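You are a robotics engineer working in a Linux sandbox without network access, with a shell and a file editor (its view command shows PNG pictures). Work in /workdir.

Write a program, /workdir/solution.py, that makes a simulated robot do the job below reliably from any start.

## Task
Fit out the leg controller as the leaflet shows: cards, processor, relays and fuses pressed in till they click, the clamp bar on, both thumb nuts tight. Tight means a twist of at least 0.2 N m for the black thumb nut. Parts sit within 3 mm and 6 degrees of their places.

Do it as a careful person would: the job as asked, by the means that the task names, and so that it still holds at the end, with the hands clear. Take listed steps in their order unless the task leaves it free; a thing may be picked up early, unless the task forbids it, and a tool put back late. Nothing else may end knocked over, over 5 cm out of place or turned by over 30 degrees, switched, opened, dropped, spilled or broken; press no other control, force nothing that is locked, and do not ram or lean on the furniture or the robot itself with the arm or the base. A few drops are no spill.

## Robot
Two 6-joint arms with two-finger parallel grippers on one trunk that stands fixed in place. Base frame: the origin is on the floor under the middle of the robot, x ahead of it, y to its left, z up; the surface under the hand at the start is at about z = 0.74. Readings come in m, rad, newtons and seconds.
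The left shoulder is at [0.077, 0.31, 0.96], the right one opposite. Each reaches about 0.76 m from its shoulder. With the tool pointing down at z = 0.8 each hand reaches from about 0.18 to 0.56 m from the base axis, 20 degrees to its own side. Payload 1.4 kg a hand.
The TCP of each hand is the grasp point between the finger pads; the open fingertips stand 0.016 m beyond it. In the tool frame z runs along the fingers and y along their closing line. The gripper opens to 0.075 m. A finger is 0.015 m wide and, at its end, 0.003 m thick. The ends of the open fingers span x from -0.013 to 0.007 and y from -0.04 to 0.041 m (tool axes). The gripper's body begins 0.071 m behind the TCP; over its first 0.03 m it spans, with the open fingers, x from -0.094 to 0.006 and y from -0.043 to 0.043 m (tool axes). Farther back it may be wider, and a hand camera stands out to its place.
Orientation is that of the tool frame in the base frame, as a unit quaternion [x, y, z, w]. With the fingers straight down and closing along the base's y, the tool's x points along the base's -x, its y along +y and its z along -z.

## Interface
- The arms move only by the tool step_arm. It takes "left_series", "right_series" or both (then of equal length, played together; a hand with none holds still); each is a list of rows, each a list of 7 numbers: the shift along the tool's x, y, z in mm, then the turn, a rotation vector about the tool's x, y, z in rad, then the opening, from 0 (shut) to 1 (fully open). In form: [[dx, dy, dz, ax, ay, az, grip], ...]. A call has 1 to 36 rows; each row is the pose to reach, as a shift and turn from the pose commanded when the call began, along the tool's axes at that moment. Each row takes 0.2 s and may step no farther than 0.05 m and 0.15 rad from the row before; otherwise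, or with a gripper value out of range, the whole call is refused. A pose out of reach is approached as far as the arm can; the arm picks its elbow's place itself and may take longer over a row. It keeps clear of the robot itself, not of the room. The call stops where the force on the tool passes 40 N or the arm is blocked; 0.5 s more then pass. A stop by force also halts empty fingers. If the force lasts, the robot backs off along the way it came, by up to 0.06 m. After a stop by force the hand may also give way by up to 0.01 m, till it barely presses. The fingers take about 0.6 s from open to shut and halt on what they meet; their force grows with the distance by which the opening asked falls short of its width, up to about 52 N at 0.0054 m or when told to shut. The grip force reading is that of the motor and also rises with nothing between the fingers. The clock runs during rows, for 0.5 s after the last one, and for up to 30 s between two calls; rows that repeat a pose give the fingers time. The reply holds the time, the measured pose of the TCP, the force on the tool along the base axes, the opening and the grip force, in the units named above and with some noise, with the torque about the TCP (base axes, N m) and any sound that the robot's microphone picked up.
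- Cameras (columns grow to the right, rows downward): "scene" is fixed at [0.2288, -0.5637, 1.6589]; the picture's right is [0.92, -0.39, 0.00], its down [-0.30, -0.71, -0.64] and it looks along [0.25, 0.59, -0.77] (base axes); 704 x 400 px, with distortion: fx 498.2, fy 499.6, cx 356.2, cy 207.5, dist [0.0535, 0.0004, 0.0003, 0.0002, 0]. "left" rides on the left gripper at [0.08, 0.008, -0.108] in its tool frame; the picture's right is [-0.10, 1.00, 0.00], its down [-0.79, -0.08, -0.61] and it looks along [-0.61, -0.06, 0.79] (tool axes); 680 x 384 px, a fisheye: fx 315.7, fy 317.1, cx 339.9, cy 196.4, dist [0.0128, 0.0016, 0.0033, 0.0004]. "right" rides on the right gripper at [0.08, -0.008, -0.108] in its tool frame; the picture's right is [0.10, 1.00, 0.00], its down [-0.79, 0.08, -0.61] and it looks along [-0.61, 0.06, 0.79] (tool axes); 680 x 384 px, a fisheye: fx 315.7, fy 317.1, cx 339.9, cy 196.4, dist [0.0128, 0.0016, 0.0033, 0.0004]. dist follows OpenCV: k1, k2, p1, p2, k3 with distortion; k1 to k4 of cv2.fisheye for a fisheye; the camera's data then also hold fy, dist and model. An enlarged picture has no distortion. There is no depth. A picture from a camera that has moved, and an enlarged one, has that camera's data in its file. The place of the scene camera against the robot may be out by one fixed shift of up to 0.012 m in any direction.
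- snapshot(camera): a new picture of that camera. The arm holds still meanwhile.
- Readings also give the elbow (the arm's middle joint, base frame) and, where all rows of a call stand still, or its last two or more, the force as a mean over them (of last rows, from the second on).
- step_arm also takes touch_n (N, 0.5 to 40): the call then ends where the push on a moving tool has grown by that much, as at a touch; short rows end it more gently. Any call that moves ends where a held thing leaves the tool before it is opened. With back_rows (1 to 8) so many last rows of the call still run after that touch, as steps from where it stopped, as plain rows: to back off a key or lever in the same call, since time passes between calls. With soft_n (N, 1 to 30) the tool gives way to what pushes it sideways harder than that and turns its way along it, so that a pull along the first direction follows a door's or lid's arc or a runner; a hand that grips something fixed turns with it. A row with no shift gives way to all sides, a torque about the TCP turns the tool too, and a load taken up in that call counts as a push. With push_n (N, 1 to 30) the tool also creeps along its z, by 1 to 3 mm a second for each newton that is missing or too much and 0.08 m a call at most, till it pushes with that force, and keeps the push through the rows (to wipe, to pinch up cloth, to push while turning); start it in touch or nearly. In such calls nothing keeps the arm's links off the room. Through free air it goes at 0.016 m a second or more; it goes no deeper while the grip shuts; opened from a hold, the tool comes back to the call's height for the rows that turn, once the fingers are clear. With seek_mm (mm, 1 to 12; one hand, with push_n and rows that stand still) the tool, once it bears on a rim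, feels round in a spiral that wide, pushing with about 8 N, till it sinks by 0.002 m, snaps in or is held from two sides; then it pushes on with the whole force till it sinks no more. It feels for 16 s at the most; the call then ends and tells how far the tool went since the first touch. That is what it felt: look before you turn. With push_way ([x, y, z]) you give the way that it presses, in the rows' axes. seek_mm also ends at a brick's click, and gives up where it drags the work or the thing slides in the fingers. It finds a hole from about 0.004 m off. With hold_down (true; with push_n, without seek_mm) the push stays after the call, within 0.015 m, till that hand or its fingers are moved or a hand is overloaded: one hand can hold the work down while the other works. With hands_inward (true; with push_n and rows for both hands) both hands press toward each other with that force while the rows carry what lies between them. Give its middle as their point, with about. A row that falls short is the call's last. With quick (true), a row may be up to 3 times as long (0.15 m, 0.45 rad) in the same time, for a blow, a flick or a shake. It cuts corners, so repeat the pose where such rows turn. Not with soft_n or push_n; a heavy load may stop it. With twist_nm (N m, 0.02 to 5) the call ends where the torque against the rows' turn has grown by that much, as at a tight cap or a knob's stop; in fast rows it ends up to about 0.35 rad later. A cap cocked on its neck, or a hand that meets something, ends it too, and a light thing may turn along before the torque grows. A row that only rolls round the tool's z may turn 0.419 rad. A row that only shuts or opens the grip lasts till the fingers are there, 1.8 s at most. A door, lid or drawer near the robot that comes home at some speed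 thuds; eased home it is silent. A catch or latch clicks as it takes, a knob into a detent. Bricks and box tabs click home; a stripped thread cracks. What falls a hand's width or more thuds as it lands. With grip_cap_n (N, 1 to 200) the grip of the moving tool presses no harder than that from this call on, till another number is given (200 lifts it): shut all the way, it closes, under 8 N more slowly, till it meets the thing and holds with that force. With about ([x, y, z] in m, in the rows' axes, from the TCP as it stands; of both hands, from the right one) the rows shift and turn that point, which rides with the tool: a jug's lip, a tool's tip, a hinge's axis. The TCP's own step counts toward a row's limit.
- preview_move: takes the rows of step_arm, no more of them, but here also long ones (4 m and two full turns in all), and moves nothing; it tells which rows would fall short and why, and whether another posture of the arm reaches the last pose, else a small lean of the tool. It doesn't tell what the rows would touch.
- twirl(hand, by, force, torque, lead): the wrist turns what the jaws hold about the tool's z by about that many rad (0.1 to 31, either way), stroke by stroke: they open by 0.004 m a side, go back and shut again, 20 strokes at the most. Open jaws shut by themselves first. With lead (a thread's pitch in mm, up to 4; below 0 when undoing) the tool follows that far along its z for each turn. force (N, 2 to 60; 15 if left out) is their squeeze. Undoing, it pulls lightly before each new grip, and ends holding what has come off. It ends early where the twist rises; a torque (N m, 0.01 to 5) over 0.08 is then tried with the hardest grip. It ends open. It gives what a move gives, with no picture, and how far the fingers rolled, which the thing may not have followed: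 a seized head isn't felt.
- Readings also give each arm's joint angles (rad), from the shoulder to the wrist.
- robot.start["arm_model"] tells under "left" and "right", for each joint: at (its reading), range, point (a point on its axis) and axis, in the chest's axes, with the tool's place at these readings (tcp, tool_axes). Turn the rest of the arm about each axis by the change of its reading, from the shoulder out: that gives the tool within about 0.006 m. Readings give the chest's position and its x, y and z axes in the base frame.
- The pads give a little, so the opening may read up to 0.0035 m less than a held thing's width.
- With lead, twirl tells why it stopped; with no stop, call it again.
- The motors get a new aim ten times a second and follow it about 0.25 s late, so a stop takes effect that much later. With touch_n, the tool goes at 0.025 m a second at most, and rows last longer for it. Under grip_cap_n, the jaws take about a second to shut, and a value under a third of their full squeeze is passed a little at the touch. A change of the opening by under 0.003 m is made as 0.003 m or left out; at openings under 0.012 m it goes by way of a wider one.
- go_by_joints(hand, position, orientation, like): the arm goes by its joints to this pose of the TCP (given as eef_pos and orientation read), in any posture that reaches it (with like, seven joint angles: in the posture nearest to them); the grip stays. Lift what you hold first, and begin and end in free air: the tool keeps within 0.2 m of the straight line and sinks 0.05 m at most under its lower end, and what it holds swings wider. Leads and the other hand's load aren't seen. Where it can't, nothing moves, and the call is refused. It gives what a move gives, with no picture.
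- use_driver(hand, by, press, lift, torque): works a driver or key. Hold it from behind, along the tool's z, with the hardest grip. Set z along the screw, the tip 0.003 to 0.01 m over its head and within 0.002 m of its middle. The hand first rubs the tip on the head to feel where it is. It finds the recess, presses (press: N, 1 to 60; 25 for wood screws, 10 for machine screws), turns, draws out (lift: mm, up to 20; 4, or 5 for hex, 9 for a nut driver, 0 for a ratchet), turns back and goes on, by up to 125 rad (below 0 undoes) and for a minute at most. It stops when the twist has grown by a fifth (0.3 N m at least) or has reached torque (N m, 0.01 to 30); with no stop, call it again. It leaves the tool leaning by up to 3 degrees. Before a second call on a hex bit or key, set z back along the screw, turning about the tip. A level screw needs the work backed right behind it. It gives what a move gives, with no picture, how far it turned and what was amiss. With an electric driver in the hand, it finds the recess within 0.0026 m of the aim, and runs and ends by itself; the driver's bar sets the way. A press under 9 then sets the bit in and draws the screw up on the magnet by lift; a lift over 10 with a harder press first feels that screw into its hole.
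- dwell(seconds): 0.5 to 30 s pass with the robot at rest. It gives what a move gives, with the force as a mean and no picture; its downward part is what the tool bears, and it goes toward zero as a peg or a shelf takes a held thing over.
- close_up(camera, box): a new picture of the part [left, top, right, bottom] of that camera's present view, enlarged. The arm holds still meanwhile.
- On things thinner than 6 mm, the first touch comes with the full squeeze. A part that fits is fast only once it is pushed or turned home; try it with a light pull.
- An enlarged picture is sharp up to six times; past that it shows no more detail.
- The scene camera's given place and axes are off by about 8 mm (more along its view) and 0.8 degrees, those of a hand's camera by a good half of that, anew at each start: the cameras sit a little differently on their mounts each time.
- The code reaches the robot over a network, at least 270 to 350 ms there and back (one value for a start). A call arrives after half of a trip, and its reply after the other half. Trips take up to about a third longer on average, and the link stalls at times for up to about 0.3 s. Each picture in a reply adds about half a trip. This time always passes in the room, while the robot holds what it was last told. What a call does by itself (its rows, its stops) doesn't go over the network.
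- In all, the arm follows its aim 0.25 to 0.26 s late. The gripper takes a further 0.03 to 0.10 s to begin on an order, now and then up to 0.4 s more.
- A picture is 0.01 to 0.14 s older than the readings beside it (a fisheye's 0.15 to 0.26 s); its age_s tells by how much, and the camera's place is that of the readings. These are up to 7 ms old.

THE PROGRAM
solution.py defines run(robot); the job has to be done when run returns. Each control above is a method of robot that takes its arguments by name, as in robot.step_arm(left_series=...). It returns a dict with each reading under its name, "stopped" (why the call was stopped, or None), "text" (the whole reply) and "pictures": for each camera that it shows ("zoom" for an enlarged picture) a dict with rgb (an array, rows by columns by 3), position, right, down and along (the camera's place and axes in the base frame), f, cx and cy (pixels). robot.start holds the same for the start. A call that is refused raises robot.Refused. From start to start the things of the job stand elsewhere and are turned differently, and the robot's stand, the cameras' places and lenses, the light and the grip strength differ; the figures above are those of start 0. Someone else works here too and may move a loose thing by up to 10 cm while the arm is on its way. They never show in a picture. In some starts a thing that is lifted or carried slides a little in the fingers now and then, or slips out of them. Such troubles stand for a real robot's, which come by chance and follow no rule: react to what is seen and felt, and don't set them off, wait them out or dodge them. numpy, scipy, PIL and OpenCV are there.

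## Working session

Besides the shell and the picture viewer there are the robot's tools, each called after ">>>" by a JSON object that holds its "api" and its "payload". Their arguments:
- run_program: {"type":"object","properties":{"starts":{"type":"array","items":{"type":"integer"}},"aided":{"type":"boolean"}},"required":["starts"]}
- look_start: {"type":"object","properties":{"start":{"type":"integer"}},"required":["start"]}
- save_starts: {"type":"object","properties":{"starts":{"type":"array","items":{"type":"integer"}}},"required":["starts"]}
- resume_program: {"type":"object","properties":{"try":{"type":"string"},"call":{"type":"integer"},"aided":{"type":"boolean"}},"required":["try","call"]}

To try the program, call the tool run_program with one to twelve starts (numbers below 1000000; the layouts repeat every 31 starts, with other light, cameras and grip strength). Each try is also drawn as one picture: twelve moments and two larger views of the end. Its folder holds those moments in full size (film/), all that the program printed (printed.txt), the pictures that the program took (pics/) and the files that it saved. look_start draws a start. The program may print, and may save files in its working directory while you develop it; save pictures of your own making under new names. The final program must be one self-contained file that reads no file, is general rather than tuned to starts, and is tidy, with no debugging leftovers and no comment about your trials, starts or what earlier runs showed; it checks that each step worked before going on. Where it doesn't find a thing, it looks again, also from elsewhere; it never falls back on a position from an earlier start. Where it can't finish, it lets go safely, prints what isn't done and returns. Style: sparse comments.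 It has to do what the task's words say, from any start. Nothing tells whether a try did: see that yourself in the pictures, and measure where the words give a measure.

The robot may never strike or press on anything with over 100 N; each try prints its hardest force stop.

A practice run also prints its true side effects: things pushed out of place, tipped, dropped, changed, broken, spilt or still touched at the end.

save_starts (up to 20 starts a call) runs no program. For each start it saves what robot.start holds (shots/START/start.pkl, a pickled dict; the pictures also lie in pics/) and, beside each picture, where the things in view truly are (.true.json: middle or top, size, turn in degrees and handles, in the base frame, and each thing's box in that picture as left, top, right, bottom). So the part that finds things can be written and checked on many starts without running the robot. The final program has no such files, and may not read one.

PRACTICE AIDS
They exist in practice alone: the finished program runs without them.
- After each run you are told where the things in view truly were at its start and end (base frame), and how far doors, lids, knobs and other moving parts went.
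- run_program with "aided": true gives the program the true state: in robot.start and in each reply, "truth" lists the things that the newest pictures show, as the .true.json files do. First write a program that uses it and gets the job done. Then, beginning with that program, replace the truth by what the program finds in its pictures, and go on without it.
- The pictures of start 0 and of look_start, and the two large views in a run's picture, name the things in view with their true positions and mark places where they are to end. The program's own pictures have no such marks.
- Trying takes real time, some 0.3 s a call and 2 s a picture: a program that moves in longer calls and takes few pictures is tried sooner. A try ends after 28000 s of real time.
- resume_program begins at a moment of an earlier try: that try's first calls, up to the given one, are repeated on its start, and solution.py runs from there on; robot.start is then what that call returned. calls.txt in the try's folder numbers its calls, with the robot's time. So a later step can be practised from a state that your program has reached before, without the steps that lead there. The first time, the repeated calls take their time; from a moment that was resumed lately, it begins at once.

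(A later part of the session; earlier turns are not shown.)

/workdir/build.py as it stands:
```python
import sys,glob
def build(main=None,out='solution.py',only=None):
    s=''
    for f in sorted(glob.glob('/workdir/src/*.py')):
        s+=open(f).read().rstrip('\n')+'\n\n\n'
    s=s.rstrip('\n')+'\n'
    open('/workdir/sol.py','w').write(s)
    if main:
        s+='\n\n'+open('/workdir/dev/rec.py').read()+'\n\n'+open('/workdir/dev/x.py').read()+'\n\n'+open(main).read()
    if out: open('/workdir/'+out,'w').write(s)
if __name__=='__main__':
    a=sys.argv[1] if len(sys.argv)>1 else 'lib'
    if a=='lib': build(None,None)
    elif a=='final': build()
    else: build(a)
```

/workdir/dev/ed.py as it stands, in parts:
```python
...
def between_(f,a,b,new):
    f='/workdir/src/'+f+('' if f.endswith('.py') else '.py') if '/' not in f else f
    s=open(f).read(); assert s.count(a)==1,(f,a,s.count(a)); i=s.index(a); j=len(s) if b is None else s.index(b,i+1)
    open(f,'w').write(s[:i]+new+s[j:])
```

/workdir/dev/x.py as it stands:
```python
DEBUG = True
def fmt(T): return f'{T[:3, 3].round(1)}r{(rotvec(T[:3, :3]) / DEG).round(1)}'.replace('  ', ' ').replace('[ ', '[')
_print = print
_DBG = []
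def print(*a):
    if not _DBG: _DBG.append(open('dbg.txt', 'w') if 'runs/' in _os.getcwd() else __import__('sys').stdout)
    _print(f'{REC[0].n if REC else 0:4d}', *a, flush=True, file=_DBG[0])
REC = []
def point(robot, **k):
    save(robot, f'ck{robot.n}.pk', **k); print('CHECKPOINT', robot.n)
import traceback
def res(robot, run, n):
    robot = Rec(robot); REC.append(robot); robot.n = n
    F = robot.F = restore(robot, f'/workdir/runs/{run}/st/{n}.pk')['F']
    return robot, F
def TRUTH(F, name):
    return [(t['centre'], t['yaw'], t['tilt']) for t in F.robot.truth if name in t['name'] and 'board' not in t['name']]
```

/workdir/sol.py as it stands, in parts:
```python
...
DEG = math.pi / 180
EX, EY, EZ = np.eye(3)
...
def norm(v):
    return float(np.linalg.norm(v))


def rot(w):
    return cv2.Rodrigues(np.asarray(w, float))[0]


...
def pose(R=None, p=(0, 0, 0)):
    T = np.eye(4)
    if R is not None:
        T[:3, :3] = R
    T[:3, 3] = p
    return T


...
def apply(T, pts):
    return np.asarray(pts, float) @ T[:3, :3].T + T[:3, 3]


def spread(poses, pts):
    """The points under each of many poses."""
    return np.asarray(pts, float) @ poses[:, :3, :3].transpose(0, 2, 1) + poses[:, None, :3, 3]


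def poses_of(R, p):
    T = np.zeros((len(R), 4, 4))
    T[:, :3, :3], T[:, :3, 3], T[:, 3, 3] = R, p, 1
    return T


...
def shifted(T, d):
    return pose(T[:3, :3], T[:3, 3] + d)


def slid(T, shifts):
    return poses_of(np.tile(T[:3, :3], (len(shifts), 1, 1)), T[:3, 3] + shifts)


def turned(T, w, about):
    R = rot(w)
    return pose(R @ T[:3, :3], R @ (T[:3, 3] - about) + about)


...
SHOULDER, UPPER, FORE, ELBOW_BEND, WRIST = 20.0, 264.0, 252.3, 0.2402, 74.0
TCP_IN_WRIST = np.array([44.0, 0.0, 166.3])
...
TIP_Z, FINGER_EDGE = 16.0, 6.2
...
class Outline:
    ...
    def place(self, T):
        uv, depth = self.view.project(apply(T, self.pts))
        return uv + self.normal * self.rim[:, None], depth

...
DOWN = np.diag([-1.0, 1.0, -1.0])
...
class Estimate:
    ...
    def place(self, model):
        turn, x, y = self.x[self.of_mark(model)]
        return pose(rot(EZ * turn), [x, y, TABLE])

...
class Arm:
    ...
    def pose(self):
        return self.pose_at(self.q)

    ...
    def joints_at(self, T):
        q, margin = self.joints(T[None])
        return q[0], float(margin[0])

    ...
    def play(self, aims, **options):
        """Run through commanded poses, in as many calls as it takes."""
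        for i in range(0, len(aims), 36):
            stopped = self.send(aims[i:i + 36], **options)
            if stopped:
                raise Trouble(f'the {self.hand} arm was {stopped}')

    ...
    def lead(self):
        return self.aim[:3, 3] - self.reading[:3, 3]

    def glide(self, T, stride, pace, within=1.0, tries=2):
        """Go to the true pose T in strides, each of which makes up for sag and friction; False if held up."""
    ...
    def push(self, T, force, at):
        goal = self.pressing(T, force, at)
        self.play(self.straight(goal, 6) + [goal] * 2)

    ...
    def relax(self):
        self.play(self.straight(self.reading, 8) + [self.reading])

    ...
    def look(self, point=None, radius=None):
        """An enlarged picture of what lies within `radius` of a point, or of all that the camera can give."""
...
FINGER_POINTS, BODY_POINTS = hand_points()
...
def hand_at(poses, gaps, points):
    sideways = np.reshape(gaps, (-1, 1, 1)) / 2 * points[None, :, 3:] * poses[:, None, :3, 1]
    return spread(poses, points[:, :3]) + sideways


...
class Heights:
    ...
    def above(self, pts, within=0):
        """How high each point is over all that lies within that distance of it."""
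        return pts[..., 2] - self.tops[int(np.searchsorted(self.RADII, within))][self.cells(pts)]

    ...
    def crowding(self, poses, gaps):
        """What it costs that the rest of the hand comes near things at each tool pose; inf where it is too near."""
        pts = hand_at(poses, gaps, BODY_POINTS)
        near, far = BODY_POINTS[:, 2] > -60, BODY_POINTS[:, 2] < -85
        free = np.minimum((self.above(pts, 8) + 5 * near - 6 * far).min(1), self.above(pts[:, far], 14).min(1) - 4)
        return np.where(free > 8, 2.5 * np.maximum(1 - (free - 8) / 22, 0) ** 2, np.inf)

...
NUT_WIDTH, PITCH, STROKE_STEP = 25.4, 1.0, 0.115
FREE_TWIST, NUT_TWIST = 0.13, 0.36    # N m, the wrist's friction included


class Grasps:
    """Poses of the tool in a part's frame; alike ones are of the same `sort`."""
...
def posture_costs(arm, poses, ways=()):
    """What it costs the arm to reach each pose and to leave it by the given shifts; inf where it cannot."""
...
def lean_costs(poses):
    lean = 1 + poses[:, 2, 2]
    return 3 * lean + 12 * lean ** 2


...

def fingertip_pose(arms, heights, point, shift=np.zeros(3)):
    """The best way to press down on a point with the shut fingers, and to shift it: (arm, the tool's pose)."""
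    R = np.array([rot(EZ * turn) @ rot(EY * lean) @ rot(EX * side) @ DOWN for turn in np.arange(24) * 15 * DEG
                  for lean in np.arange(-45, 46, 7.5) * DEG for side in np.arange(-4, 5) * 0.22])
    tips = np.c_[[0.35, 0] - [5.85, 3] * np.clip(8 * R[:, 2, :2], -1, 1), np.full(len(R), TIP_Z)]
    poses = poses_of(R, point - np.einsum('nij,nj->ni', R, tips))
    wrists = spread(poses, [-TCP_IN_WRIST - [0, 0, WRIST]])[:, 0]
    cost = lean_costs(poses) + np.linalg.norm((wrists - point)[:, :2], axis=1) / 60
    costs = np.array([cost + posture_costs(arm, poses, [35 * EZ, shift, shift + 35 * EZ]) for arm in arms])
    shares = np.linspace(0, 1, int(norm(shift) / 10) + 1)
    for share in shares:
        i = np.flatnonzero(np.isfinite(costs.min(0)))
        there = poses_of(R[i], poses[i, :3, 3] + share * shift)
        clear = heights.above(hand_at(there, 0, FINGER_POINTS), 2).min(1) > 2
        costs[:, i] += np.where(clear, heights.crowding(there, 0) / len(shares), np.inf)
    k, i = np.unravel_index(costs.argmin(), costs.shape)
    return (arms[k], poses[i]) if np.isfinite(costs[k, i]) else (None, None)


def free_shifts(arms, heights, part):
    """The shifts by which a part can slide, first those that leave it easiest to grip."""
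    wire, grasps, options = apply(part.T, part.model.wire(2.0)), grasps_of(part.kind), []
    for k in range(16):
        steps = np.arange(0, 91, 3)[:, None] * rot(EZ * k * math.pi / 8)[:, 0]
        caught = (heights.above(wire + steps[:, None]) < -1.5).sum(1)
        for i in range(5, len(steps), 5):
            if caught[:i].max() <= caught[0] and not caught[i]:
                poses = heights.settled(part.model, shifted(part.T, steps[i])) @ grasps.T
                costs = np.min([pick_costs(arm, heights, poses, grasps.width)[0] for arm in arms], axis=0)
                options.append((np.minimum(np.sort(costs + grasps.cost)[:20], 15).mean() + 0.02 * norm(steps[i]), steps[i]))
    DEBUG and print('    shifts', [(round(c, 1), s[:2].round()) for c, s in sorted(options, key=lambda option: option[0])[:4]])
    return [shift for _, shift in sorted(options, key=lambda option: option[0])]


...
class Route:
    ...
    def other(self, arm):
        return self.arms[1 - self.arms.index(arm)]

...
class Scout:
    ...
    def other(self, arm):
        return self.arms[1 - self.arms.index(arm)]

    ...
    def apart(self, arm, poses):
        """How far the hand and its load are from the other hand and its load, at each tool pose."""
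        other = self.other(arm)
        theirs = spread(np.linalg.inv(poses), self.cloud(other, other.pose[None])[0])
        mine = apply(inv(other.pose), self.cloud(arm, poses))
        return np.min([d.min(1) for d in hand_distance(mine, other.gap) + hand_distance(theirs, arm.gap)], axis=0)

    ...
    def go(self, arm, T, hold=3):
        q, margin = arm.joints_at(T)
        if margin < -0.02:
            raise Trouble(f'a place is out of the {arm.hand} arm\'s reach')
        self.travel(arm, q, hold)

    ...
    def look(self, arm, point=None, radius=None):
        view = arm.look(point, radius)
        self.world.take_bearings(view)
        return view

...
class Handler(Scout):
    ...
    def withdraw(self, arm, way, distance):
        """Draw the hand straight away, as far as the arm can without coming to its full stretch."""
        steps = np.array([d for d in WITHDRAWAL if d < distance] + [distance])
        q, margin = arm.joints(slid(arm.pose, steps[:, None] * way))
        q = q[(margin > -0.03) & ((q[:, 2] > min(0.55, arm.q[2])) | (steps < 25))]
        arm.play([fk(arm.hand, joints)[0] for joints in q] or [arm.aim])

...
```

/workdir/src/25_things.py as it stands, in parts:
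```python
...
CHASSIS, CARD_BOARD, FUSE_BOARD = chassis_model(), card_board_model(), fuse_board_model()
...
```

>>> {"api": "resume_program", "payload": {"try": "043_start4", "call": 283, "aided": true}}

```text
start 4: the program ran to its end; ended at 678 s after 56 calls; force stops 0; side effects: ctl processor is still touched; picture: runs/049_start4/film.png
truly, at the start (base frame, m): leg controller chassis middle [0.566, 0.139, 0.785], turned -89.0 degrees; orange clamp bar middle [0.539, 0.425, 0.763], turned -91.0 degrees; purple motor card middle [0.474, 0.507, 0.775], turned -91.0 degrees; purple motor card middle [0.474, 0.451, 0.775], turned -91.0 degrees; purple motor card middle [0.465, 0.295, 0.752], turned -88.0 degrees; purple motor card middle [0.416, 0.353, 0.752], turned -1.0 degrees; yellow blade fuse middle [0.412, -0.252, 0.749], turned 168.0 degrees; green blade fuse middle [0.531, -0.02, 0.755], turned -112.0 degrees; orange blade fuse middle [0.591, -0.096, 0.755], turned -112.0 degrees; red blade fuse middle [0.449, -0.002, 0.755], turned 90.0 degrees; blue power relay middle [0.599, -0.237, 0.762], turned -97.0 degrees; blue power relay middle [0.47, -0.184, 0.762], turned -78.0 degrees; red processor module middle [0.514, -0.093, 0.764], turned 134.0 degrees; black thumb nut middle [0.475, 0.573, 0.753], turned 9.0 degrees; black thumb nut middle [0.598, 0.461, 0.758], turned -143.0 degrees; motor card board middle [0.531, 0.425, 0.753], turned -91.0 degrees
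truly, at the end (base frame, m): leg controller chassis middle [0.566, 0.139, 0.785], turned -89.0 degrees; orange clamp bar middle [0.539, 0.425, 0.763], turned -91.0 degrees; purple motor card middle [0.607, 0.156, 0.787], turned -89.0 degrees; purple motor card middle [0.607, 0.192, 0.787], turned -89.0 degrees; purple motor card middle [0.609, 0.12, 0.788], turned -89.0 degrees; purple motor card middle [0.61, 0.084, 0.788], turned -89.0 degrees; yellow blade fuse middle [0.402, -0.247, 0.744], turned 5.0 degrees; green blade fuse middle [0.519, -0.01, 0.764], turned -98.0 degrees; orange blade fuse middle [0.581, -0.085, 0.761], turned -98.0 degrees; red blade fuse middle [0.437, 0.005, 0.765], turned -117.0 degrees; blue power relay middle [0.589, -0.226, 0.762], turned -89.0 degrees; blue power relay middle [0.461, -0.175, 0.764], turned -89.0 degrees; red processor module middle [0.504, -0.084, 0.772], turned 135.0 degrees; black thumb nut middle [0.475, 0.573, 0.753], turned 9.0 degrees; black thumb nut middle [0.598, 0.461, 0.758], turned -143.0 degrees; fuse and relay board middle [0.515, -0.117, 0.758], turned -89.0 degrees
```

```bash
cd /workdir && d=$(ls -d runs/*_start4 | tail -1); cat $d/dbg.txt $d/printed.txt | cut -c1-260
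```

```text
 284 start [ 0.94 -1.05 -4.05] [ 8.3 -7.1 26.9] [493. -84.1 801.7]r[59.3 142.8 -14.3] [('red proc', [0.503, -0.086, 0.78], 135.0, 4), ('fuse and', [0.514, -0.118, 0.765], -90.0, 6)]
 284 [np.int64(7), np.int64(10), np.int64(6), np.int64(5), np.int64(23), np.int64(3), np.int64(0), np.int64(0)] 6 4
 290 down [-1.6  0.7  0.8] [ 13.7 -10.5  12.3] [502.4 -90.8 782.6]r[57.1 140.1 -14.8] [('red proc', [0.513, -0.093, 0.764], 135.0, 2), ('fuse and', [0.523, -0.126, 0.753], -90.0, 0)]
 295 True [-0. -8.  0.]
 296 slid [0.3 1.5 1.3] [  5.4 -17.5   7.6] [504.1 -97.1 783. ]r[57.1 139.9 -14.2] [('red proc', [0.516, -0.097, 0.763], 136.0, 3), ('fuse and', [0.526, -0.13, 0.753], -90.0, 0)]
 299 up [-1.31  1.32 -3.49] [ 4.2 -4.9 18. ] [498.7 -93.5 795.4]r[57.9 141.8 -13.8] [('red proc', [0.51, -0.094, 0.775], 136.0, 3), ('fuse and', [0.521, -0.127, 0.761], -89.0, 4)]
 304 down [-3.2  2.2 -0.8] [10.6 -5.9  9.9] [501.6 -90.7 782.9]r[58. 140.2 -15.2] [('red proc', [0.511, -0.092, 0.764], 135.0, 2), ('fuse and', [0.522, -0.125, 0.753], -90.0, 0)]
 309 True [ 5.66 -5.66  0.  ]
 310 slid [-0.1 -0.1  2.7] [ 12.9 -11.5   6. ] [503.4 -91.6 782.7]r[57.6 141. -14.5] [('red proc', [0.518, -0.096, 0.764], 135.0, 2), ('fuse and', [0.527, -0.129, 0.753], -90.0, 0)]
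 313 up [ 0.77 -0.82 -3.39] [ 5.4 -3.5 18.7] [499.7 -90.5 795.5]r[58. 142.2 -14.8] [('red proc', [0.512, -0.093, 0.774], 135.0, 2), ('fuse and', [0.522, -0.126, 0.76], -89.0, 3)]
 318 down [-0.9  1.5  0.9] [11.2 -9.2  9.1] [501.4 -90.6 783.1]r[57.8 140.2 -14.9] [('red proc', [0.512, -0.092, 0.764], 135.0, 2), ('fuse and', [0.523, -0.125, 0.753], -89.0, 0)]
 322 False [-5.66 -5.66  0.  ]
 323 slid [-1.4  2.9 -0.1] [  3.1 -18.7   6.7] [501.3 -91.5 782.4]r[57.2 140. -13.2] [('red proc', [0.512, -0.092, 0.764], 136.0, 3), ('fuse and', [0.523, -0.125, 0.753], -89.0, 0)]
 326 up [-0.78  0.89 -3.76] [ 3.7 -3.6 18.6] [496.4 -88.1 793.9]r[57.9 141.9 -12.7] [('red proc', [0.507, -0.09, 0.774], 136.0, 3), ('fuse and', [0.518, -0.122, 0.761], -89.0, 4)]
 331 down [-3.4  1.7  0.9] [ 12.8 -12.5  12.2] [501.5 -90.5 783.2]r[58. 140.2 -14.8] [('red proc', [0.511, -0.09, 0.764], 135.0, 2), ('fuse and', [0.521, -0.123, 0.753], -89.0, 0)]
 335 False [-5.66  5.66  0.  ]
 336 slid [-8.8  6.5 -1.4] [ 4.2 -2.8  7.6] [501.1 -89.9 783.4]r[57.1 138.6 -16.1] [('red proc', [0.511, -0.089, 0.765], 135.0, 2), ('fuse and', [0.521, -0.123, 0.753], -89.0, 0)]
 339 up [ 0.59 -0.83 -3.82] [ 5.9 -4.7 22.4] [500. -89. 786.4]r[57.4 139.8 -16.3] [('red proc', [0.504, -0.084, 0.772], 135.0, 1), ('fuse and', [0.515, -0.117, 0.758], -89.0, 2)]
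```

```bash
cd /workdir && export OMP_NUM_THREADS=1 OPENBLAS_NUM_THREADS=1; grep -n "def fuse_board_model" -A12 src/25_things.py; grep -n "def board" -A8 src/25_things.py; cat > dev/p3.py <<'E'
def run(robot):
    robot, F = res(robot, '043_start4', 283)
    arm = F.arms[0]; part = arm.part; other = F.arms[1]
    def show(t):
        F.look(arm, arm.pose[:3, 3], 120)
        print(t, arm.force, arm.lead.round(1), fmt(arm.pose), [(t['name'][:8], t['centre'], t['yaw'], t['tilt']) for t in robot.truth if 'processor' in t['name'] or 'fuse and' in t['name']])
    show('start')
    goal = part.tried[-1]
    arm.glide(goal, 10, 4, within=2); arm.relax()
    heights = F.heights(part)
    board = F.world.estimate.place(FUSE_BOARD)
    spots = apply(board, [(x, y, 11) for x in range(-90, 91, 15) for y in range(-60, 61, 15)])
    spots = spots[heights.above(spots, 14) > -2]
    for spot in spots[np.argsort(np.linalg.norm(spots - part.centre, axis=1))]:
        if norm(spot - part.centre) < 50: continue
        _, T = fingertip_pose([other], heights, spot)
        if T is None: continue
        other.opening = 0
        q = [other.joints_at(shifted(T, h * EZ))[0] for h in (0, 35)]
        gap = F.apart(other, slid(T, np.array([-45, -20, 0, 35])[:, None] * EZ)).min()
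        print(spot.round(), round(gap))
        if gap > 25: break
    F.go(other, shifted(T, 35 * EZ))
    F.look(other, spot, 100)
    other.glide(shifted(T, 2 * EZ), 9, 3, within=2)
    other.push(T, 14, spot)
    print('held', other.force)
    for f in (4, 6, 8, 10, 13, 16):
        arm.push(shifted(goal, 3 * EZ), -f, part.centre)
        show(f'pull {f}')
        if arm.force[2] > -1.7: break
    other.relax(); F.withdraw(other, EZ, 35)
    show('end')
E
python3 build.py dev/p3.py
```

```text
72:def fuse_board_model():
73-    solids = board_solids() + [box(span(-72, 32), span(25, 56), (11, 19.3), 'grey', weight=0.3)]
74-    for x in (-84, -28, 28, 84):
75-        solids += [box(span(x, 14.1), span(-62.1, 36), (11, 23.2), 'grey'), slit(span(x, 1.6), span(-62.1, 25.5), 23.2)]
76-    for x in (5, 77):
77-        solids.append(box(span(x, 26.1), span(24.9, 34.2), (11, 22), 'grey'))
78-        solids += [slit(span(x + a, 1.6), span(24.9, 23.5), 22) for a in (-6, 6)]
79-    return Model(solids)
80-
81-
82-def card_model():
83-    solids = [box(span(0, 1.55), (-22, 22), (3.8, 38), 'purple'), box((-3.92, 6.92), (-22, 22), (0, 3.8), 'purple'),
84-              box(span(0, 1.55), (-19, -7.1), (-7.55, 0), 'gold'), box(span(0, 1.55), (-2.9, 19), (-7.55, 0), 'gold'),
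59:def board_solids():
60-    return [box(span(0, 250), span(0, 200.6), (10.9, 11), 'mat'),
61-            box(span(0, 250), span(0, 200), (0, 10.9), 'metal', weight=0),
62-            box(span(0, 250), (95.2, 101), (11, 25.5), 'grey', weight=0.3)]
63-
64-
65-def card_board_model():
66-    solids = board_solids() + [box(span(x, 11), span(8, 30), (11, 19), 'grey') for x in (-67, 67)]
67-    for x in (-84, -28, 28, 84):
```

>>> {"api": "resume_program", "payload": {"try": "043_start4", "call": 283, "aided": true}}

```text
start 4: the program crashed; ended at 610 s after 7 calls; force stops 0; side effects: ctl processor is still touched; picture: runs/050_start4/film.png
truly, at the start (base frame, m): leg controller chassis middle [0.566, 0.139, 0.785], turned -89.0 degrees; orange clamp bar middle [0.539, 0.425, 0.763], turned -91.0 degrees; purple motor card middle [0.474, 0.507, 0.775], turned -91.0 degrees; purple motor card middle [0.474, 0.451, 0.775], turned -91.0 degrees; purple motor card middle [0.465, 0.295, 0.752], turned -88.0 degrees; purple motor card middle [0.416, 0.353, 0.752], turned -1.0 degrees; yellow blade fuse middle [0.412, -0.252, 0.749], turned 168.0 degrees; green blade fuse middle [0.531, -0.02, 0.755], turned -112.0 degrees; orange blade fuse middle [0.591, -0.096, 0.755], turned -112.0 degrees; red blade fuse middle [0.449, -0.002, 0.755], turned 90.0 degrees; blue power relay middle [0.599, -0.237, 0.762], turned -97.0 degrees; blue power relay middle [0.47, -0.184, 0.762], turned -78.0 degrees; red processor module middle [0.514, -0.093, 0.764], turned 134.0 degrees; black thumb nut middle [0.475, 0.573, 0.753], turned 9.0 degrees; black thumb nut middle [0.598, 0.461, 0.758], turned -143.0 degrees; motor card board middle [0.531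, 0.425, 0.753], turned -91.0 degrees
truly, at the end (base frame, m): leg controller chassis middle [0.566, 0.139, 0.785], turned -89.0 degrees; orange clamp bar middle [0.539, 0.425, 0.763], turned -91.0 degrees; purple motor card middle [0.607, 0.156, 0.787], turned -89.0 degrees; purple motor card middle [0.607, 0.192, 0.787], turned -89.0 degrees; purple motor card middle [0.609, 0.12, 0.788], turned -89.0 degrees; purple motor card middle [0.61, 0.084, 0.788], turned -89.0 degrees; yellow blade fuse middle [0.407, -0.248, 0.748], turned 179.0 degrees; green blade fuse middle [0.53, -0.019, 0.755], turned -113.0 degrees; orange blade fuse middle [0.59, -0.095, 0.755], turned -112.0 degrees; red blade fuse middle [0.449, 0.0, 0.755], turned 90.0 degrees; blue power relay middle [0.597, -0.237, 0.762], turned -95.0 degrees; blue power relay middle [0.468, -0.183, 0.762], turned -74.0 degrees; red processor module middle [0.513, -0.093, 0.764], turned 135.0 degrees; black thumb nut middle [0.475, 0.573, 0.753], turned 9.0 degrees; black thumb nut middle [0.598, 0.461, 0.758], turned -143.0 degrees; fuse and relay board middle [0.523, -0.126, 0.753], turned -90.0 degrees
Traceback (most recent call last):
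  File "solution.py", line 2965, in run
    F.go(other, shifted(T, 35 * EZ))
                ~~~~~~~^^^^^^^^^^^^
  File "solution.py", line 71, in shifted
    return pose(T[:3, :3], T[:3, 3] + d)
                ~^^^^^^^^
TypeError: 'NoneType' object is not subscriptable
```

```bash
cd /workdir && d=$(ls -d runs/*_start4 | tail -1); cat $d/dbg.txt $d/printed.txt | cut -c1-260
```

```text
 284 start [ 0.94 -1.05 -4.05] [ 8.3 -7.1 26.9] [493. -84.1 801.7]r[59.3 142.8 -14.3] [('red proc', [0.503, -0.086, 0.78], 135.0, 4), ('fuse and', [0.514, -0.118, 0.765], -90.0, 6)]
Traceback (most recent call last):
  File "solution.py", line 2965, in run
    F.go(other, shifted(T, 35 * EZ))
                ~~~~~~~^^^^^^^^^^^^
  File "solution.py", line 71, in shifted
    return pose(T[:3, :3], T[:3, 3] + d)
                ~^^^^^^^^
TypeError: 'NoneType' object is not subscriptable
```

```bash
cd /workdir && sed -i 's/(x, y, 11) for x/(x, y, 14.5) for x/; s/14) > -2\]/8) > 0]/; s/other.glide(shifted(T, 2 \* EZ)/other.glide(shifted(T, -EZ)/; s/other.push(T, 14, spot)/other.push(shifted(T, -3.5 * EZ), 14, spot)/' dev/p3.py && python3 build.py dev/p3.py
```

```text
(no output)
```

>>> {"api": "resume_program", "payload": {"try": "043_start4", "call": 283, "aided": true}}

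```text
start 4: the program crashed; ended at 620 s after 10 calls; force stops 0; side effects: ctl processor is still touched; picture: runs/051_start4/film.png
truly, at the start (base frame, m): leg controller chassis middle [0.566, 0.139, 0.785], turned -89.0 degrees; orange clamp bar middle [0.539, 0.425, 0.763], turned -91.0 degrees; purple motor card middle [0.474, 0.507, 0.775], turned -91.0 degrees; purple motor card middle [0.474, 0.451, 0.775], turned -91.0 degrees; purple motor card middle [0.465, 0.295, 0.752], turned -88.0 degrees; purple motor card middle [0.416, 0.353, 0.752], turned -1.0 degrees; yellow blade fuse middle [0.412, -0.252, 0.749], turned 168.0 degrees; green blade fuse middle [0.531, -0.02, 0.755], turned -112.0 degrees; orange blade fuse middle [0.591, -0.096, 0.755], turned -112.0 degrees; red blade fuse middle [0.449, -0.002, 0.755], turned 90.0 degrees; blue power relay middle [0.599, -0.237, 0.762], turned -97.0 degrees; blue power relay middle [0.47, -0.184, 0.762], turned -78.0 degrees; red processor module middle [0.514, -0.093, 0.764], turned 134.0 degrees; black thumb nut middle [0.475, 0.573, 0.753], turned 9.0 degrees; black thumb nut middle [0.598, 0.461, 0.758], turned -143.0 degrees; motor card board middle [0.531, 0.425, 0.753], turned -91.0 degrees
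truly, at the end (base frame, m): leg controller chassis middle [0.566, 0.139, 0.785], turned -89.0 degrees; orange clamp bar middle [0.539, 0.425, 0.763], turned -91.0 degrees; purple motor card middle [0.607, 0.156, 0.787], turned -89.0 degrees; purple motor card middle [0.607, 0.192, 0.787], turned -89.0 degrees; purple motor card middle [0.609, 0.12, 0.788], turned -89.0 degrees; purple motor card middle [0.61, 0.084, 0.788], turned -89.0 degrees; yellow blade fuse middle [0.407, -0.248, 0.748], turned 179.0 degrees; green blade fuse middle [0.53, -0.019, 0.755], turned -113.0 degrees; orange blade fuse middle [0.59, -0.095, 0.755], turned -112.0 degrees; red blade fuse middle [0.449, 0.0, 0.755], turned 90.0 degrees; blue power relay middle [0.597, -0.237, 0.762], turned -96.0 degrees; blue power relay middle [0.468, -0.183, 0.762], turned -70.0 degrees; red processor module middle [0.513, -0.093, 0.764], turned 135.0 degrees; black thumb nut middle [0.475, 0.573, 0.753], turned 9.0 degrees; black thumb nut middle [0.598, 0.461, 0.758], turned -143.0 degrees; fuse and relay board middle [0.523, -0.126, 0.753], turned -90.0 degrees
Traceback (most recent call last):
  File "solution.py", line 2967, in run
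    other.glide(shifted(T, -EZ), 9, 3, within=2)
    ~~~~~~~~~~~^^^^^^^^^^^^^^^^^^^^^^^^^^^^^^^^^
  File "solution.py", line 1172, in glide
    self.play(self.straight(goal, pace if k < n else pace / 2) + [goal])
    ~~~~~~~~~^^^^^^^^^^^^^^^^^^^^^^^^^^^^^^^^^^^^^^^^^^^^^^^^^^^^^^^^^^^
  File "solution.py", line 1150, in play
    raise Trouble(f'the {self.hand} arm was {stopped}')
<run_path>.Trouble: the right arm was stopped short
```

```bash
cd /workdir && d=$(ls -d runs/*_start4 | tail -1); cat $d/dbg.txt $d/printed.txt | cut -c1-260
```

```text
 284 start [ 0.94 -1.05 -4.05] [ 8.3 -7.1 26.9] [493. -84.1 801.7]r[59.3 142.8 -14.3] [('red proc', [0.503, -0.086, 0.78], 135.0, 4), ('fuse and', [0.514, -0.118, 0.765], -90.0, 6)]
 290 [460. -81. 754.] -29
 290 [ 490. -141.  754.] -31
 290 [460. -66. 754.] -31
 290 [ 460. -126.  754.] -14
 290 [490. -36. 754.] -28
 290 [ 506. -156.  754.] -30
 290 [ 521. -156.  754.] -27
 290 [ 491. -156.  754.] -29
 290 [ 536. -156.  754.] -13
 290 [ 551. -155.  754.] -11
 290 [ 506. -171.  754.] -21
 290 [ 580. -125.  754.] -29
 290 [ 521. -171.  754.] -13
 290 [ 491. -171.  754.] -31
 290 [ 536. -171.  754.] -29
 290 [ 566. -155.  754.] -12
 290 [ 580. -140.  754.] -13
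 290 [ 551. -170.  754.] -10
 290 [ 506. -186.  754.] -12
 290 [ 581. -155.  754.] -17
 290 [ 491. -186.  754.] -22
 290 [ 566. -170.  754.] -5
 290 [ 581. -170.  754.] -17
 290 [ 506. -201.  754.] -13
 290 [ 491. -201.  754.] -13
 290 [ 581. -185.  754.] -17
 290 [ 506. -216.  754.] 0
 290 [ 491. -216.  754.] -13
 290 [ 581. -200.  754.] -9
 293       ! stopped short None
Traceback (most recent call last):
  File "solution.py", line 2967, in run
    other.glide(shifted(T, -EZ), 9, 3, within=2)
    ~~~~~~~~~~~^^^^^^^^^^^^^^^^^^^^^^^^^^^^^^^^^
  File "solution.py", line 1172, in glide
    self.play(self.straight(goal, pace if k < n else pace / 2) + [goal])
    ~~~~~~~~~^^^^^^^^^^^^^^^^^^^^^^^^^^^^^^^^^^^^^^^^^^^^^^^^^^^^^^^^^^^
  File "solution.py", line 1150, in play
    raise Trouble(f'the {self.hand} arm was {stopped}')
<run_path>.Trouble: the right arm was stopped short
```

```bash
cd /workdir && export OMP_NUM_THREADS=1 OPENBLAS_NUM_THREADS=1; python3 - <<'E'
from dev.ed import *
between_('55_grasps',"def fingertip_pose(","def free_shifts",'''def fingertip_poses(arm, heights, point, shift=np.zeros(3)):
    """The ways to press down on a point with the shut fingers, and to shift it: (the tool's poses, their costs)."""
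    tips = np.c_[[0.35, 0] - [5.85, 3] * np.clip(8 * LEANS[:, 2, :2], -1, 1), np.full(len(LEANS), TIP_Z)]
    poses = poses_of(LEANS, point - np.einsum('nij,nj->ni', LEANS, tips))
    wrists = spread(poses, [-TCP_IN_WRIST - [0, 0, WRIST]])[:, 0]
    cost = lean_costs(poses) + np.linalg.norm((wrists - point)[:, :2], axis=1) / 60
    cost += posture_costs(arm, poses, [35 * EZ, shift, shift + 35 * EZ])
    shares = np.linspace(0, 1, int(norm(shift) / 10) + 1)
    for share in shares:
        i = np.flatnonzero(np.isfinite(cost))
        there = poses_of(LEANS[i], poses[i, :3, 3] + share * shift)
        clear = heights.above(hand_at(there, 0, FINGER_POINTS), 2).min(1) > 2
        cost[i] += np.where(clear, heights.crowding(there, 0) / len(shares), np.inf)
    return poses[np.isfinite(cost)], cost[np.isfinite(cost)]


def fingertip_pose(arms, heights, point, shift=np.zeros(3)):
    """The best of those ways: (arm, the tool's pose)."""
    options = [(cost, arm, T) for arm in arms for T, cost in zip(*fingertip_poses(arm, heights, point, shift))]
    return min(options, key=lambda option: option[0], default=(np.inf, None, None))[1:]


''')
sub('55_grasps',"""FREE_TWIST, NUT_TWIST = 0.13, 0.36    # N m, the wrist's friction included
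""","""FREE_TWIST, NUT_TWIST = 0.13, 0.36    # N m, the wrist's friction included
LEANS = np.array([rot(EZ * turn) @ rot(EY * lean) @ rot(EX * side) @ DOWN for turn in np.arange(24) * 15 * DEG
                  for lean in np.arange(-45, 46, 7.5) * DEG for side in np.arange(-4, 5) * 0.22])
""")
between_('/workdir/dev/p3.py',"    spots = apply","    F.go(other",'''    spots = apply(board, [(x, y, 14.5) for x in range(-110, 111, 20) for y in range(-80, 81, 20)])
    other.opening = 0
    options = []
    for spot in spots[heights.above(spots, 8) > 0]:
        poses, cost = fingertip_poses(other, heights, spot)
        i = np.argsort(cost)[:200]
        if len(i):
            gap = np.minimum(*[F.apart(other, poses_of(poses[i, :3, :3], poses[i, :3, 3] + h * EZ)) for h in (-40, 20)])
            c = np.where(gap > 30, cost[i] + norm(spot - part.centre) / 20, np.inf)
            options.append((c.min(), spot, poses[i[c.argmin()]]))
    options.sort(key=lambda o: o[0])
    print([(round(o[0], 1), o[1].round()) for o in options[:6]], _time.process_time())
    _, spot, T = options[0]
''')
E
python3 build.py dev/p3.py
```

```text
(no output)
```

>>> {"api": "resume_program", "payload": {"try": "043_start4", "call": 283, "aided": true}}

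```text
start 4: the program crashed; ended at 642 s after 24 calls; force stops 0; side effects: ctl processor is still touched; picture: runs/052_start4/film.png
truly, at the start (base frame, m): leg controller chassis middle [0.566, 0.139, 0.785], turned -89.0 degrees; orange clamp bar middle [0.539, 0.425, 0.763], turned -91.0 degrees; purple motor card middle [0.474, 0.507, 0.775], turned -91.0 degrees; purple motor card middle [0.474, 0.451, 0.775], turned -91.0 degrees; purple motor card middle [0.465, 0.295, 0.752], turned -88.0 degrees; purple motor card middle [0.416, 0.353, 0.752], turned -1.0 degrees; yellow blade fuse middle [0.412, -0.252, 0.749], turned 168.0 degrees; green blade fuse middle [0.531, -0.02, 0.755], turned -112.0 degrees; orange blade fuse middle [0.591, -0.096, 0.755], turned -112.0 degrees; red blade fuse middle [0.449, -0.002, 0.755], turned 90.0 degrees; blue power relay middle [0.599, -0.237, 0.762], turned -97.0 degrees; blue power relay middle [0.47, -0.184, 0.762], turned -78.0 degrees; red processor module middle [0.514, -0.093, 0.764], turned 134.0 degrees; black thumb nut middle [0.475, 0.573, 0.753], turned 9.0 degrees; black thumb nut middle [0.598, 0.461, 0.758], turned -143.0 degrees; motor card board middle [0.531, 0.425, 0.753], turned -91.0 degrees
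truly, at the end (base frame, m): leg controller chassis middle [0.566, 0.139, 0.785], turned -89.0 degrees; orange clamp bar middle [0.539, 0.425, 0.763], turned -91.0 degrees; purple motor card middle [0.607, 0.156, 0.787], turned -89.0 degrees; purple motor card middle [0.607, 0.192, 0.787], turned -89.0 degrees; purple motor card middle [0.609, 0.12, 0.788], turned -89.0 degrees; purple motor card middle [0.61, 0.084, 0.788], turned -89.0 degrees; yellow blade fuse middle [0.405, -0.248, 0.744], turned 1.0 degrees; green blade fuse middle [0.523, -0.016, 0.77], turned -96.0 degrees; orange blade fuse middle [0.585, -0.091, 0.765], turned -95.0 degrees; red blade fuse middle [0.441, 0.0, 0.771], turned -97.0 degrees; blue power relay middle [0.595, -0.232, 0.762], turned -89.0 degrees; blue power relay middle [0.465, -0.181, 0.766], turned -89.0 degrees; red processor module middle [0.508, -0.09, 0.776], turned 135.0 degrees; black thumb nut middle [0.475, 0.573, 0.753], turned 9.0 degrees; black thumb nut middle [0.598, 0.461, 0.758], turned -143.0 degrees; fuse and relay board middle [0.519, -0.123, 0.761], turned -89.0 degrees
Traceback (most recent call last):
  File "solution.py", line 2978, in run
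    arm.push(shifted(goal, 3 * EZ), -f, part.centre)
    ~~~~~~~~^^^^^^^^^^^^^^^^^^^^^^^^^^^^^^^^^^^^^^^^
  File "solution.py", line 1195, in push
    self.play(self.straight(goal, 6) + [goal] * 2)
    ~~~~~~~~~^^^^^^^^^^^^^^^^^^^^^^^^^^^^^^^^^^^^^
  File "solution.py", line 1150, in play
    raise Trouble(f'the {self.hand} arm was {stopped}')
<run_path>.Trouble: the left arm was stopped in row 7 (left hand): the arm was blocked; the commanded pose is now the measured one
```

```bash
cd /workdir && d=$(ls -d runs/*_start4 | tail -1); cat $d/dbg.txt | cut -c1-330
```

```text
 284 start [ 0.94 -1.05 -4.05] [ 8.3 -7.1 26.9] [493. -84.1 801.7]r[59.3 142.8 -14.3] [('red proc', [0.503, -0.086, 0.78], 135.0, 4), ('fuse and', [0.514, -0.118, 0.765], -90.0, 6)]
 290 [(np.float64(7.9), array([ 501., -236.,  754.])), (np.float64(8.2), array([ 521., -236.,  754.])), (np.float64(8.3), array([ 441., -236.,  754.])), (np.float64(8.3), array([ 461., -236.,  754.])), (np.float64(8.4), array([ 481., -236.,  754.])), (np.float64(8.4), array([ 541., -236.,  754.]))] 3.952545819
 298 held [-0.97  0.16 15.03]
 300 pull 4 [-4.3  3.5 -3.3] [ 13.2 -12.   25.9] [502. -90.7 783.1]r[57.9 140.1 -15.2] [('red proc', [0.513, -0.093, 0.764], 135.0, 2), ('fuse and', [0.523, -0.126, 0.754], -90.0, 0)]
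 302 pull 6 [ 2.82 -2.34 -4.83] [ 19.4 -16.3  39.7] [502. -90.7 783.8]r[57.7 139.9 -15.4] [('red proc', [0.513, -0.093, 0.766], 135.0, 2), ('fuse and', [0.523, -0.126, 0.755], -90.0, 1)]
 304 pull 8 [-3.59  3.22 -6.62] [ 25.5 -21.5  50. ] [502.5 -91.6 791. ]r[57.8 139.9 -15.6] [('red proc', [0.513, -0.094, 0.772], 134.0, 1), ('fuse and', [0.523, -0.127, 0.759], -90.0, 3)]
 306 pull 10 [-4.68  3.66 -7.  ] [ 30.6 -26.3  60.5] [503. -92. 795.3]r[57.5 139.7 -15.8] [('red proc', [0.513, -0.094, 0.776], 134.0, 1), ('fuse and', [0.523, -0.127, 0.761], -90.0, 4)]
 307       ! stopped in row 7 (left hand): the arm was blocked; the commanded pose is now the measured one None
```

```bash
cd /workdir && export OMP_NUM_THREADS=1 OPENBLAS_NUM_THREADS=1; grep -n "def processor_model" -A12 src/25_things.py; cat > dev/p3.py <<'E'
def run(robot):
    robot, F = res(robot, '043_start4', 283)
    arm = F.arms[0]; part = arm.part; other = F.arms[1]
    def show(t):
        F.look(arm, arm.pose[:3, 3], 120)
        print(t, arm.force, arm.lead.round(1), fmt(arm.pose), [(t['name'][:8], t['centre'], t['yaw'], t['tilt']) for t in robot.truth if 'processor' in t['name'] or 'fuse and' in t['name']])
    show('start')
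    goal = part.tried[-1]
    T = goal @ part.held
    wire = apply(T, part.model.wire(2.0)); foot = wire[wire[:, 2] < wire[:, 2].min() + 2]
    for way in (T[:3, 1], -T[:3, 1]):
        arm.glide(goal, 10, 4, within=2)
        pivot = part.centre + way * ((foot - part.centre) @ way).max(); pivot[2] = foot[:, 2].min()
        for a in (0, 8, 16, 24):
            S = turned(goal, np.cross(EZ, way) * a * DEG, pivot)
            if arm.joints_at(S)[1] < 0: print('limit'); break
            arm.push(S, 8, pivot)
            show(f'rock {a}')
        arm.relax()
        F.withdraw(arm, EZ, 30)
        arm.play([arm.aim] * 2)
        show(f'up')
        if arm.force[2] > -1.7: break
E
python3 build.py dev/p3.py
```

```text
93:def processor_model():
94-    solids = [box((-14, 14), (-27, 27), (2.5, 4), 'red'), box(span(0, 8.5), (-27, -19.7), (4, 7.5), 'metal', 0.8),
95-              box((-9, 9), span(4, 26), (4, 6.7), 'black')]
96-    solids += [box((-9, 9), span(4.03 + 4.07 * i, 1.6), (6.7, 16), 'black') for i in range(-3, 4)]
97-    for x, end in ((-11, 13.4), (11, 23.5)):
98-        solids += [box(span(x, 2.54), (-23.6, end), (0, 2.5), 'black'),
99-                   box(span(x, 0.6), (-22.6, end - 1), (-7, 0), 'gold', weight=0.3)]
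100-    return Model(solids)
101-
102-
103-def relay_model():
104-    return Model([box(span(0, 22.1), span(0, 28), (0, 25), 'blue', 1.05)] +
105-                 [box(span(x, 0.85), span(y, 6.2), (-10, 0), 'metal') for x in (-6, 6) for y in (-8, 8)])
```

>>> {"api": "resume_program", "payload": {"try": "043_start4", "call": 283, "aided": true}}

```text
start 4: the program ran to its end; ended at 648 s after 33 calls; force stops 0; side effects: ctl processor is still touched; picture: runs/053_start4/film.png
truly, at the start (base frame, m): leg controller chassis middle [0.566, 0.139, 0.785], turned -89.0 degrees; orange clamp bar middle [0.539, 0.425, 0.763], turned -91.0 degrees; purple motor card middle [0.474, 0.507, 0.775], turned -91.0 degrees; purple motor card middle [0.474, 0.451, 0.775], turned -91.0 degrees; purple motor card middle [0.465, 0.295, 0.752], turned -88.0 degrees; purple motor card middle [0.416, 0.353, 0.752], turned -1.0 degrees; yellow blade fuse middle [0.412, -0.252, 0.749], turned 168.0 degrees; green blade fuse middle [0.531, -0.02, 0.755], turned -112.0 degrees; orange blade fuse middle [0.591, -0.096, 0.755], turned -112.0 degrees; red blade fuse middle [0.449, -0.002, 0.755], turned 90.0 degrees; blue power relay middle [0.599, -0.237, 0.762], turned -97.0 degrees; blue power relay middle [0.47, -0.184, 0.762], turned -78.0 degrees; red processor module middle [0.514, -0.093, 0.764], turned 134.0 degrees; black thumb nut middle [0.475, 0.573, 0.753], turned 9.0 degrees; black thumb nut middle [0.598, 0.461, 0.758], turned -143.0 degrees; motor card board middle [0.531, 0.425, 0.753], turned -91.0 degrees
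truly, at the end (base frame, m): leg controller chassis middle [0.566, 0.139, 0.785], turned -89.0 degrees; orange clamp bar middle [0.539, 0.425, 0.763], turned -91.0 degrees; purple motor card middle [0.607, 0.156, 0.787], turned -89.0 degrees; purple motor card middle [0.607, 0.192, 0.787], turned -89.0 degrees; purple motor card middle [0.609, 0.12, 0.788], turned -89.0 degrees; purple motor card middle [0.61, 0.084, 0.788], turned -89.0 degrees; yellow blade fuse middle [0.401, -0.247, 0.744], turned 7.0 degrees; green blade fuse middle [0.518, -0.009, 0.769], turned -96.0 degrees; orange blade fuse middle [0.58, -0.084, 0.764], turned -96.0 degrees; red blade fuse middle [0.437, 0.007, 0.77], turned -90.0 degrees; blue power relay middle [0.59, -0.226, 0.762], turned -89.0 degrees; blue power relay middle [0.461, -0.175, 0.766], turned -89.0 degrees; red processor module middle [0.507, -0.081, 0.785], turned 136.0 degrees; black thumb nut middle [0.475, 0.573, 0.753], turned 9.0 degrees; black thumb nut middle [0.598, 0.461, 0.758], turned -143.0 degrees; fuse and relay board middle [0.514, -0.116, 0.761], turned -89.0 degrees
```

```bash
cd /workdir && d=$(ls -d runs/*_start4 | tail -1); cat $d/dbg.txt | cut -c1-330
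```

```text
 284 start [ 0.94 -1.05 -4.05] [ 8.3 -7.1 26.9] [493. -84.1 801.7]r[59.3 142.8 -14.3] [('red proc', [0.503, -0.086, 0.78], 135.0, 4), ('fuse and', [0.514, -0.118, 0.765], -90.0, 6)]
 291 rock 0 [-1.19  0.97  7.46] [-26.8  27.2 -48.1] [501.8 -90.8 782. ]r[58.5 139.6 -14.3] [('red proc', [0.513, -0.093, 0.763], 134.0, 3), ('fuse and', [0.523, -0.126, 0.753], -90.0, 0)]
 293 rock 8 [1.83 1.59 7.86] [-29.  28. -48.] [501. -91.9 782.5]r[58.2 138.3 -9.5] [('red proc', [0.513, -0.093, 0.763], 135.0, 3), ('fuse and', [0.523, -0.126, 0.753], -90.0, 0)]
 295 rock 16 [2.41 2.68 7.93] [-31.6  22.3 -47.9] [499.1 -93.6 783.2]r[58.2 135.7  0.3] [('red proc', [0.511, -0.093, 0.764], 136.0, 4), ('fuse and', [0.522, -0.125, 0.753], -90.0, 0)]
 297 rock 24 [3.29 0.31 8.34] [-32.9  18.5 -49.1] [497. -95.8 784.6]r[59.7 131.  11. ] [('red proc', [0.511, -0.093, 0.764], 136.0, 5), ('fuse and', [0.522, -0.125, 0.753], -90.0, 0)]
 301 up [-0.52  0.93 -3.84] [ 3.5 -2.8 18.5] [492.5 -93.4 798.9]r[60.2 132.7 10.3] [('red proc', [0.506, -0.091, 0.774], 136.0, 8), ('fuse and', [0.518, -0.122, 0.761], -89.0, 4)]
 306 rock 0 [-3.2  2.4 10.3] [-26.6  20.5 -53.9] [501.5 -90.4 789.1]r[57.3 140.7 -15. ] [('red proc', [0.507, -0.088, 0.767], 136.0, 2), ('fuse and', [0.518, -0.121, 0.753], -89.0, 0)]
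 308 rock 8 [-0.97  0.42  9.  ] [-28.7  23.  -53.5] [504.3 -87.5 791.4]r[55.9 142.8 -24.6] [('red proc', [0.508, -0.087, 0.769], 136.0, 7), ('fuse and', [0.518, -0.121, 0.753], -89.0, 0)]
 310 rock 16 [-0.83  0.14  8.27] [-25.6  23.9 -53.1] [507.8 -83.8 794.1]r[53.5 144.7 -34.7] [('red proc', [0.509, -0.086, 0.771], 136.0, 15), ('fuse and', [0.518, -0.121, 0.753], -89.0, 0)]
 312 rock 24 [-4.67  2.24 10.23] [-22.3  23.6 -53.7] [511.5 -80.2 796. ]r[51. 146.3 -44.9] [('red proc', [0.511, -0.085, 0.774], 136.0, 23), ('fuse and', [0.518, -0.121, 0.753], -89.0, 0)]
 316 up [ 0.39 -0.51 -3.72] [ 2.4 -3.6 19.4] [511.4 -79.3 801.6]r[51.2 147. -45.2] [('red proc', [0.507, -0.081, 0.785], 136.0, 23), ('fuse and', [0.514, -0.116, 0.761], -89.0, 3)]
```

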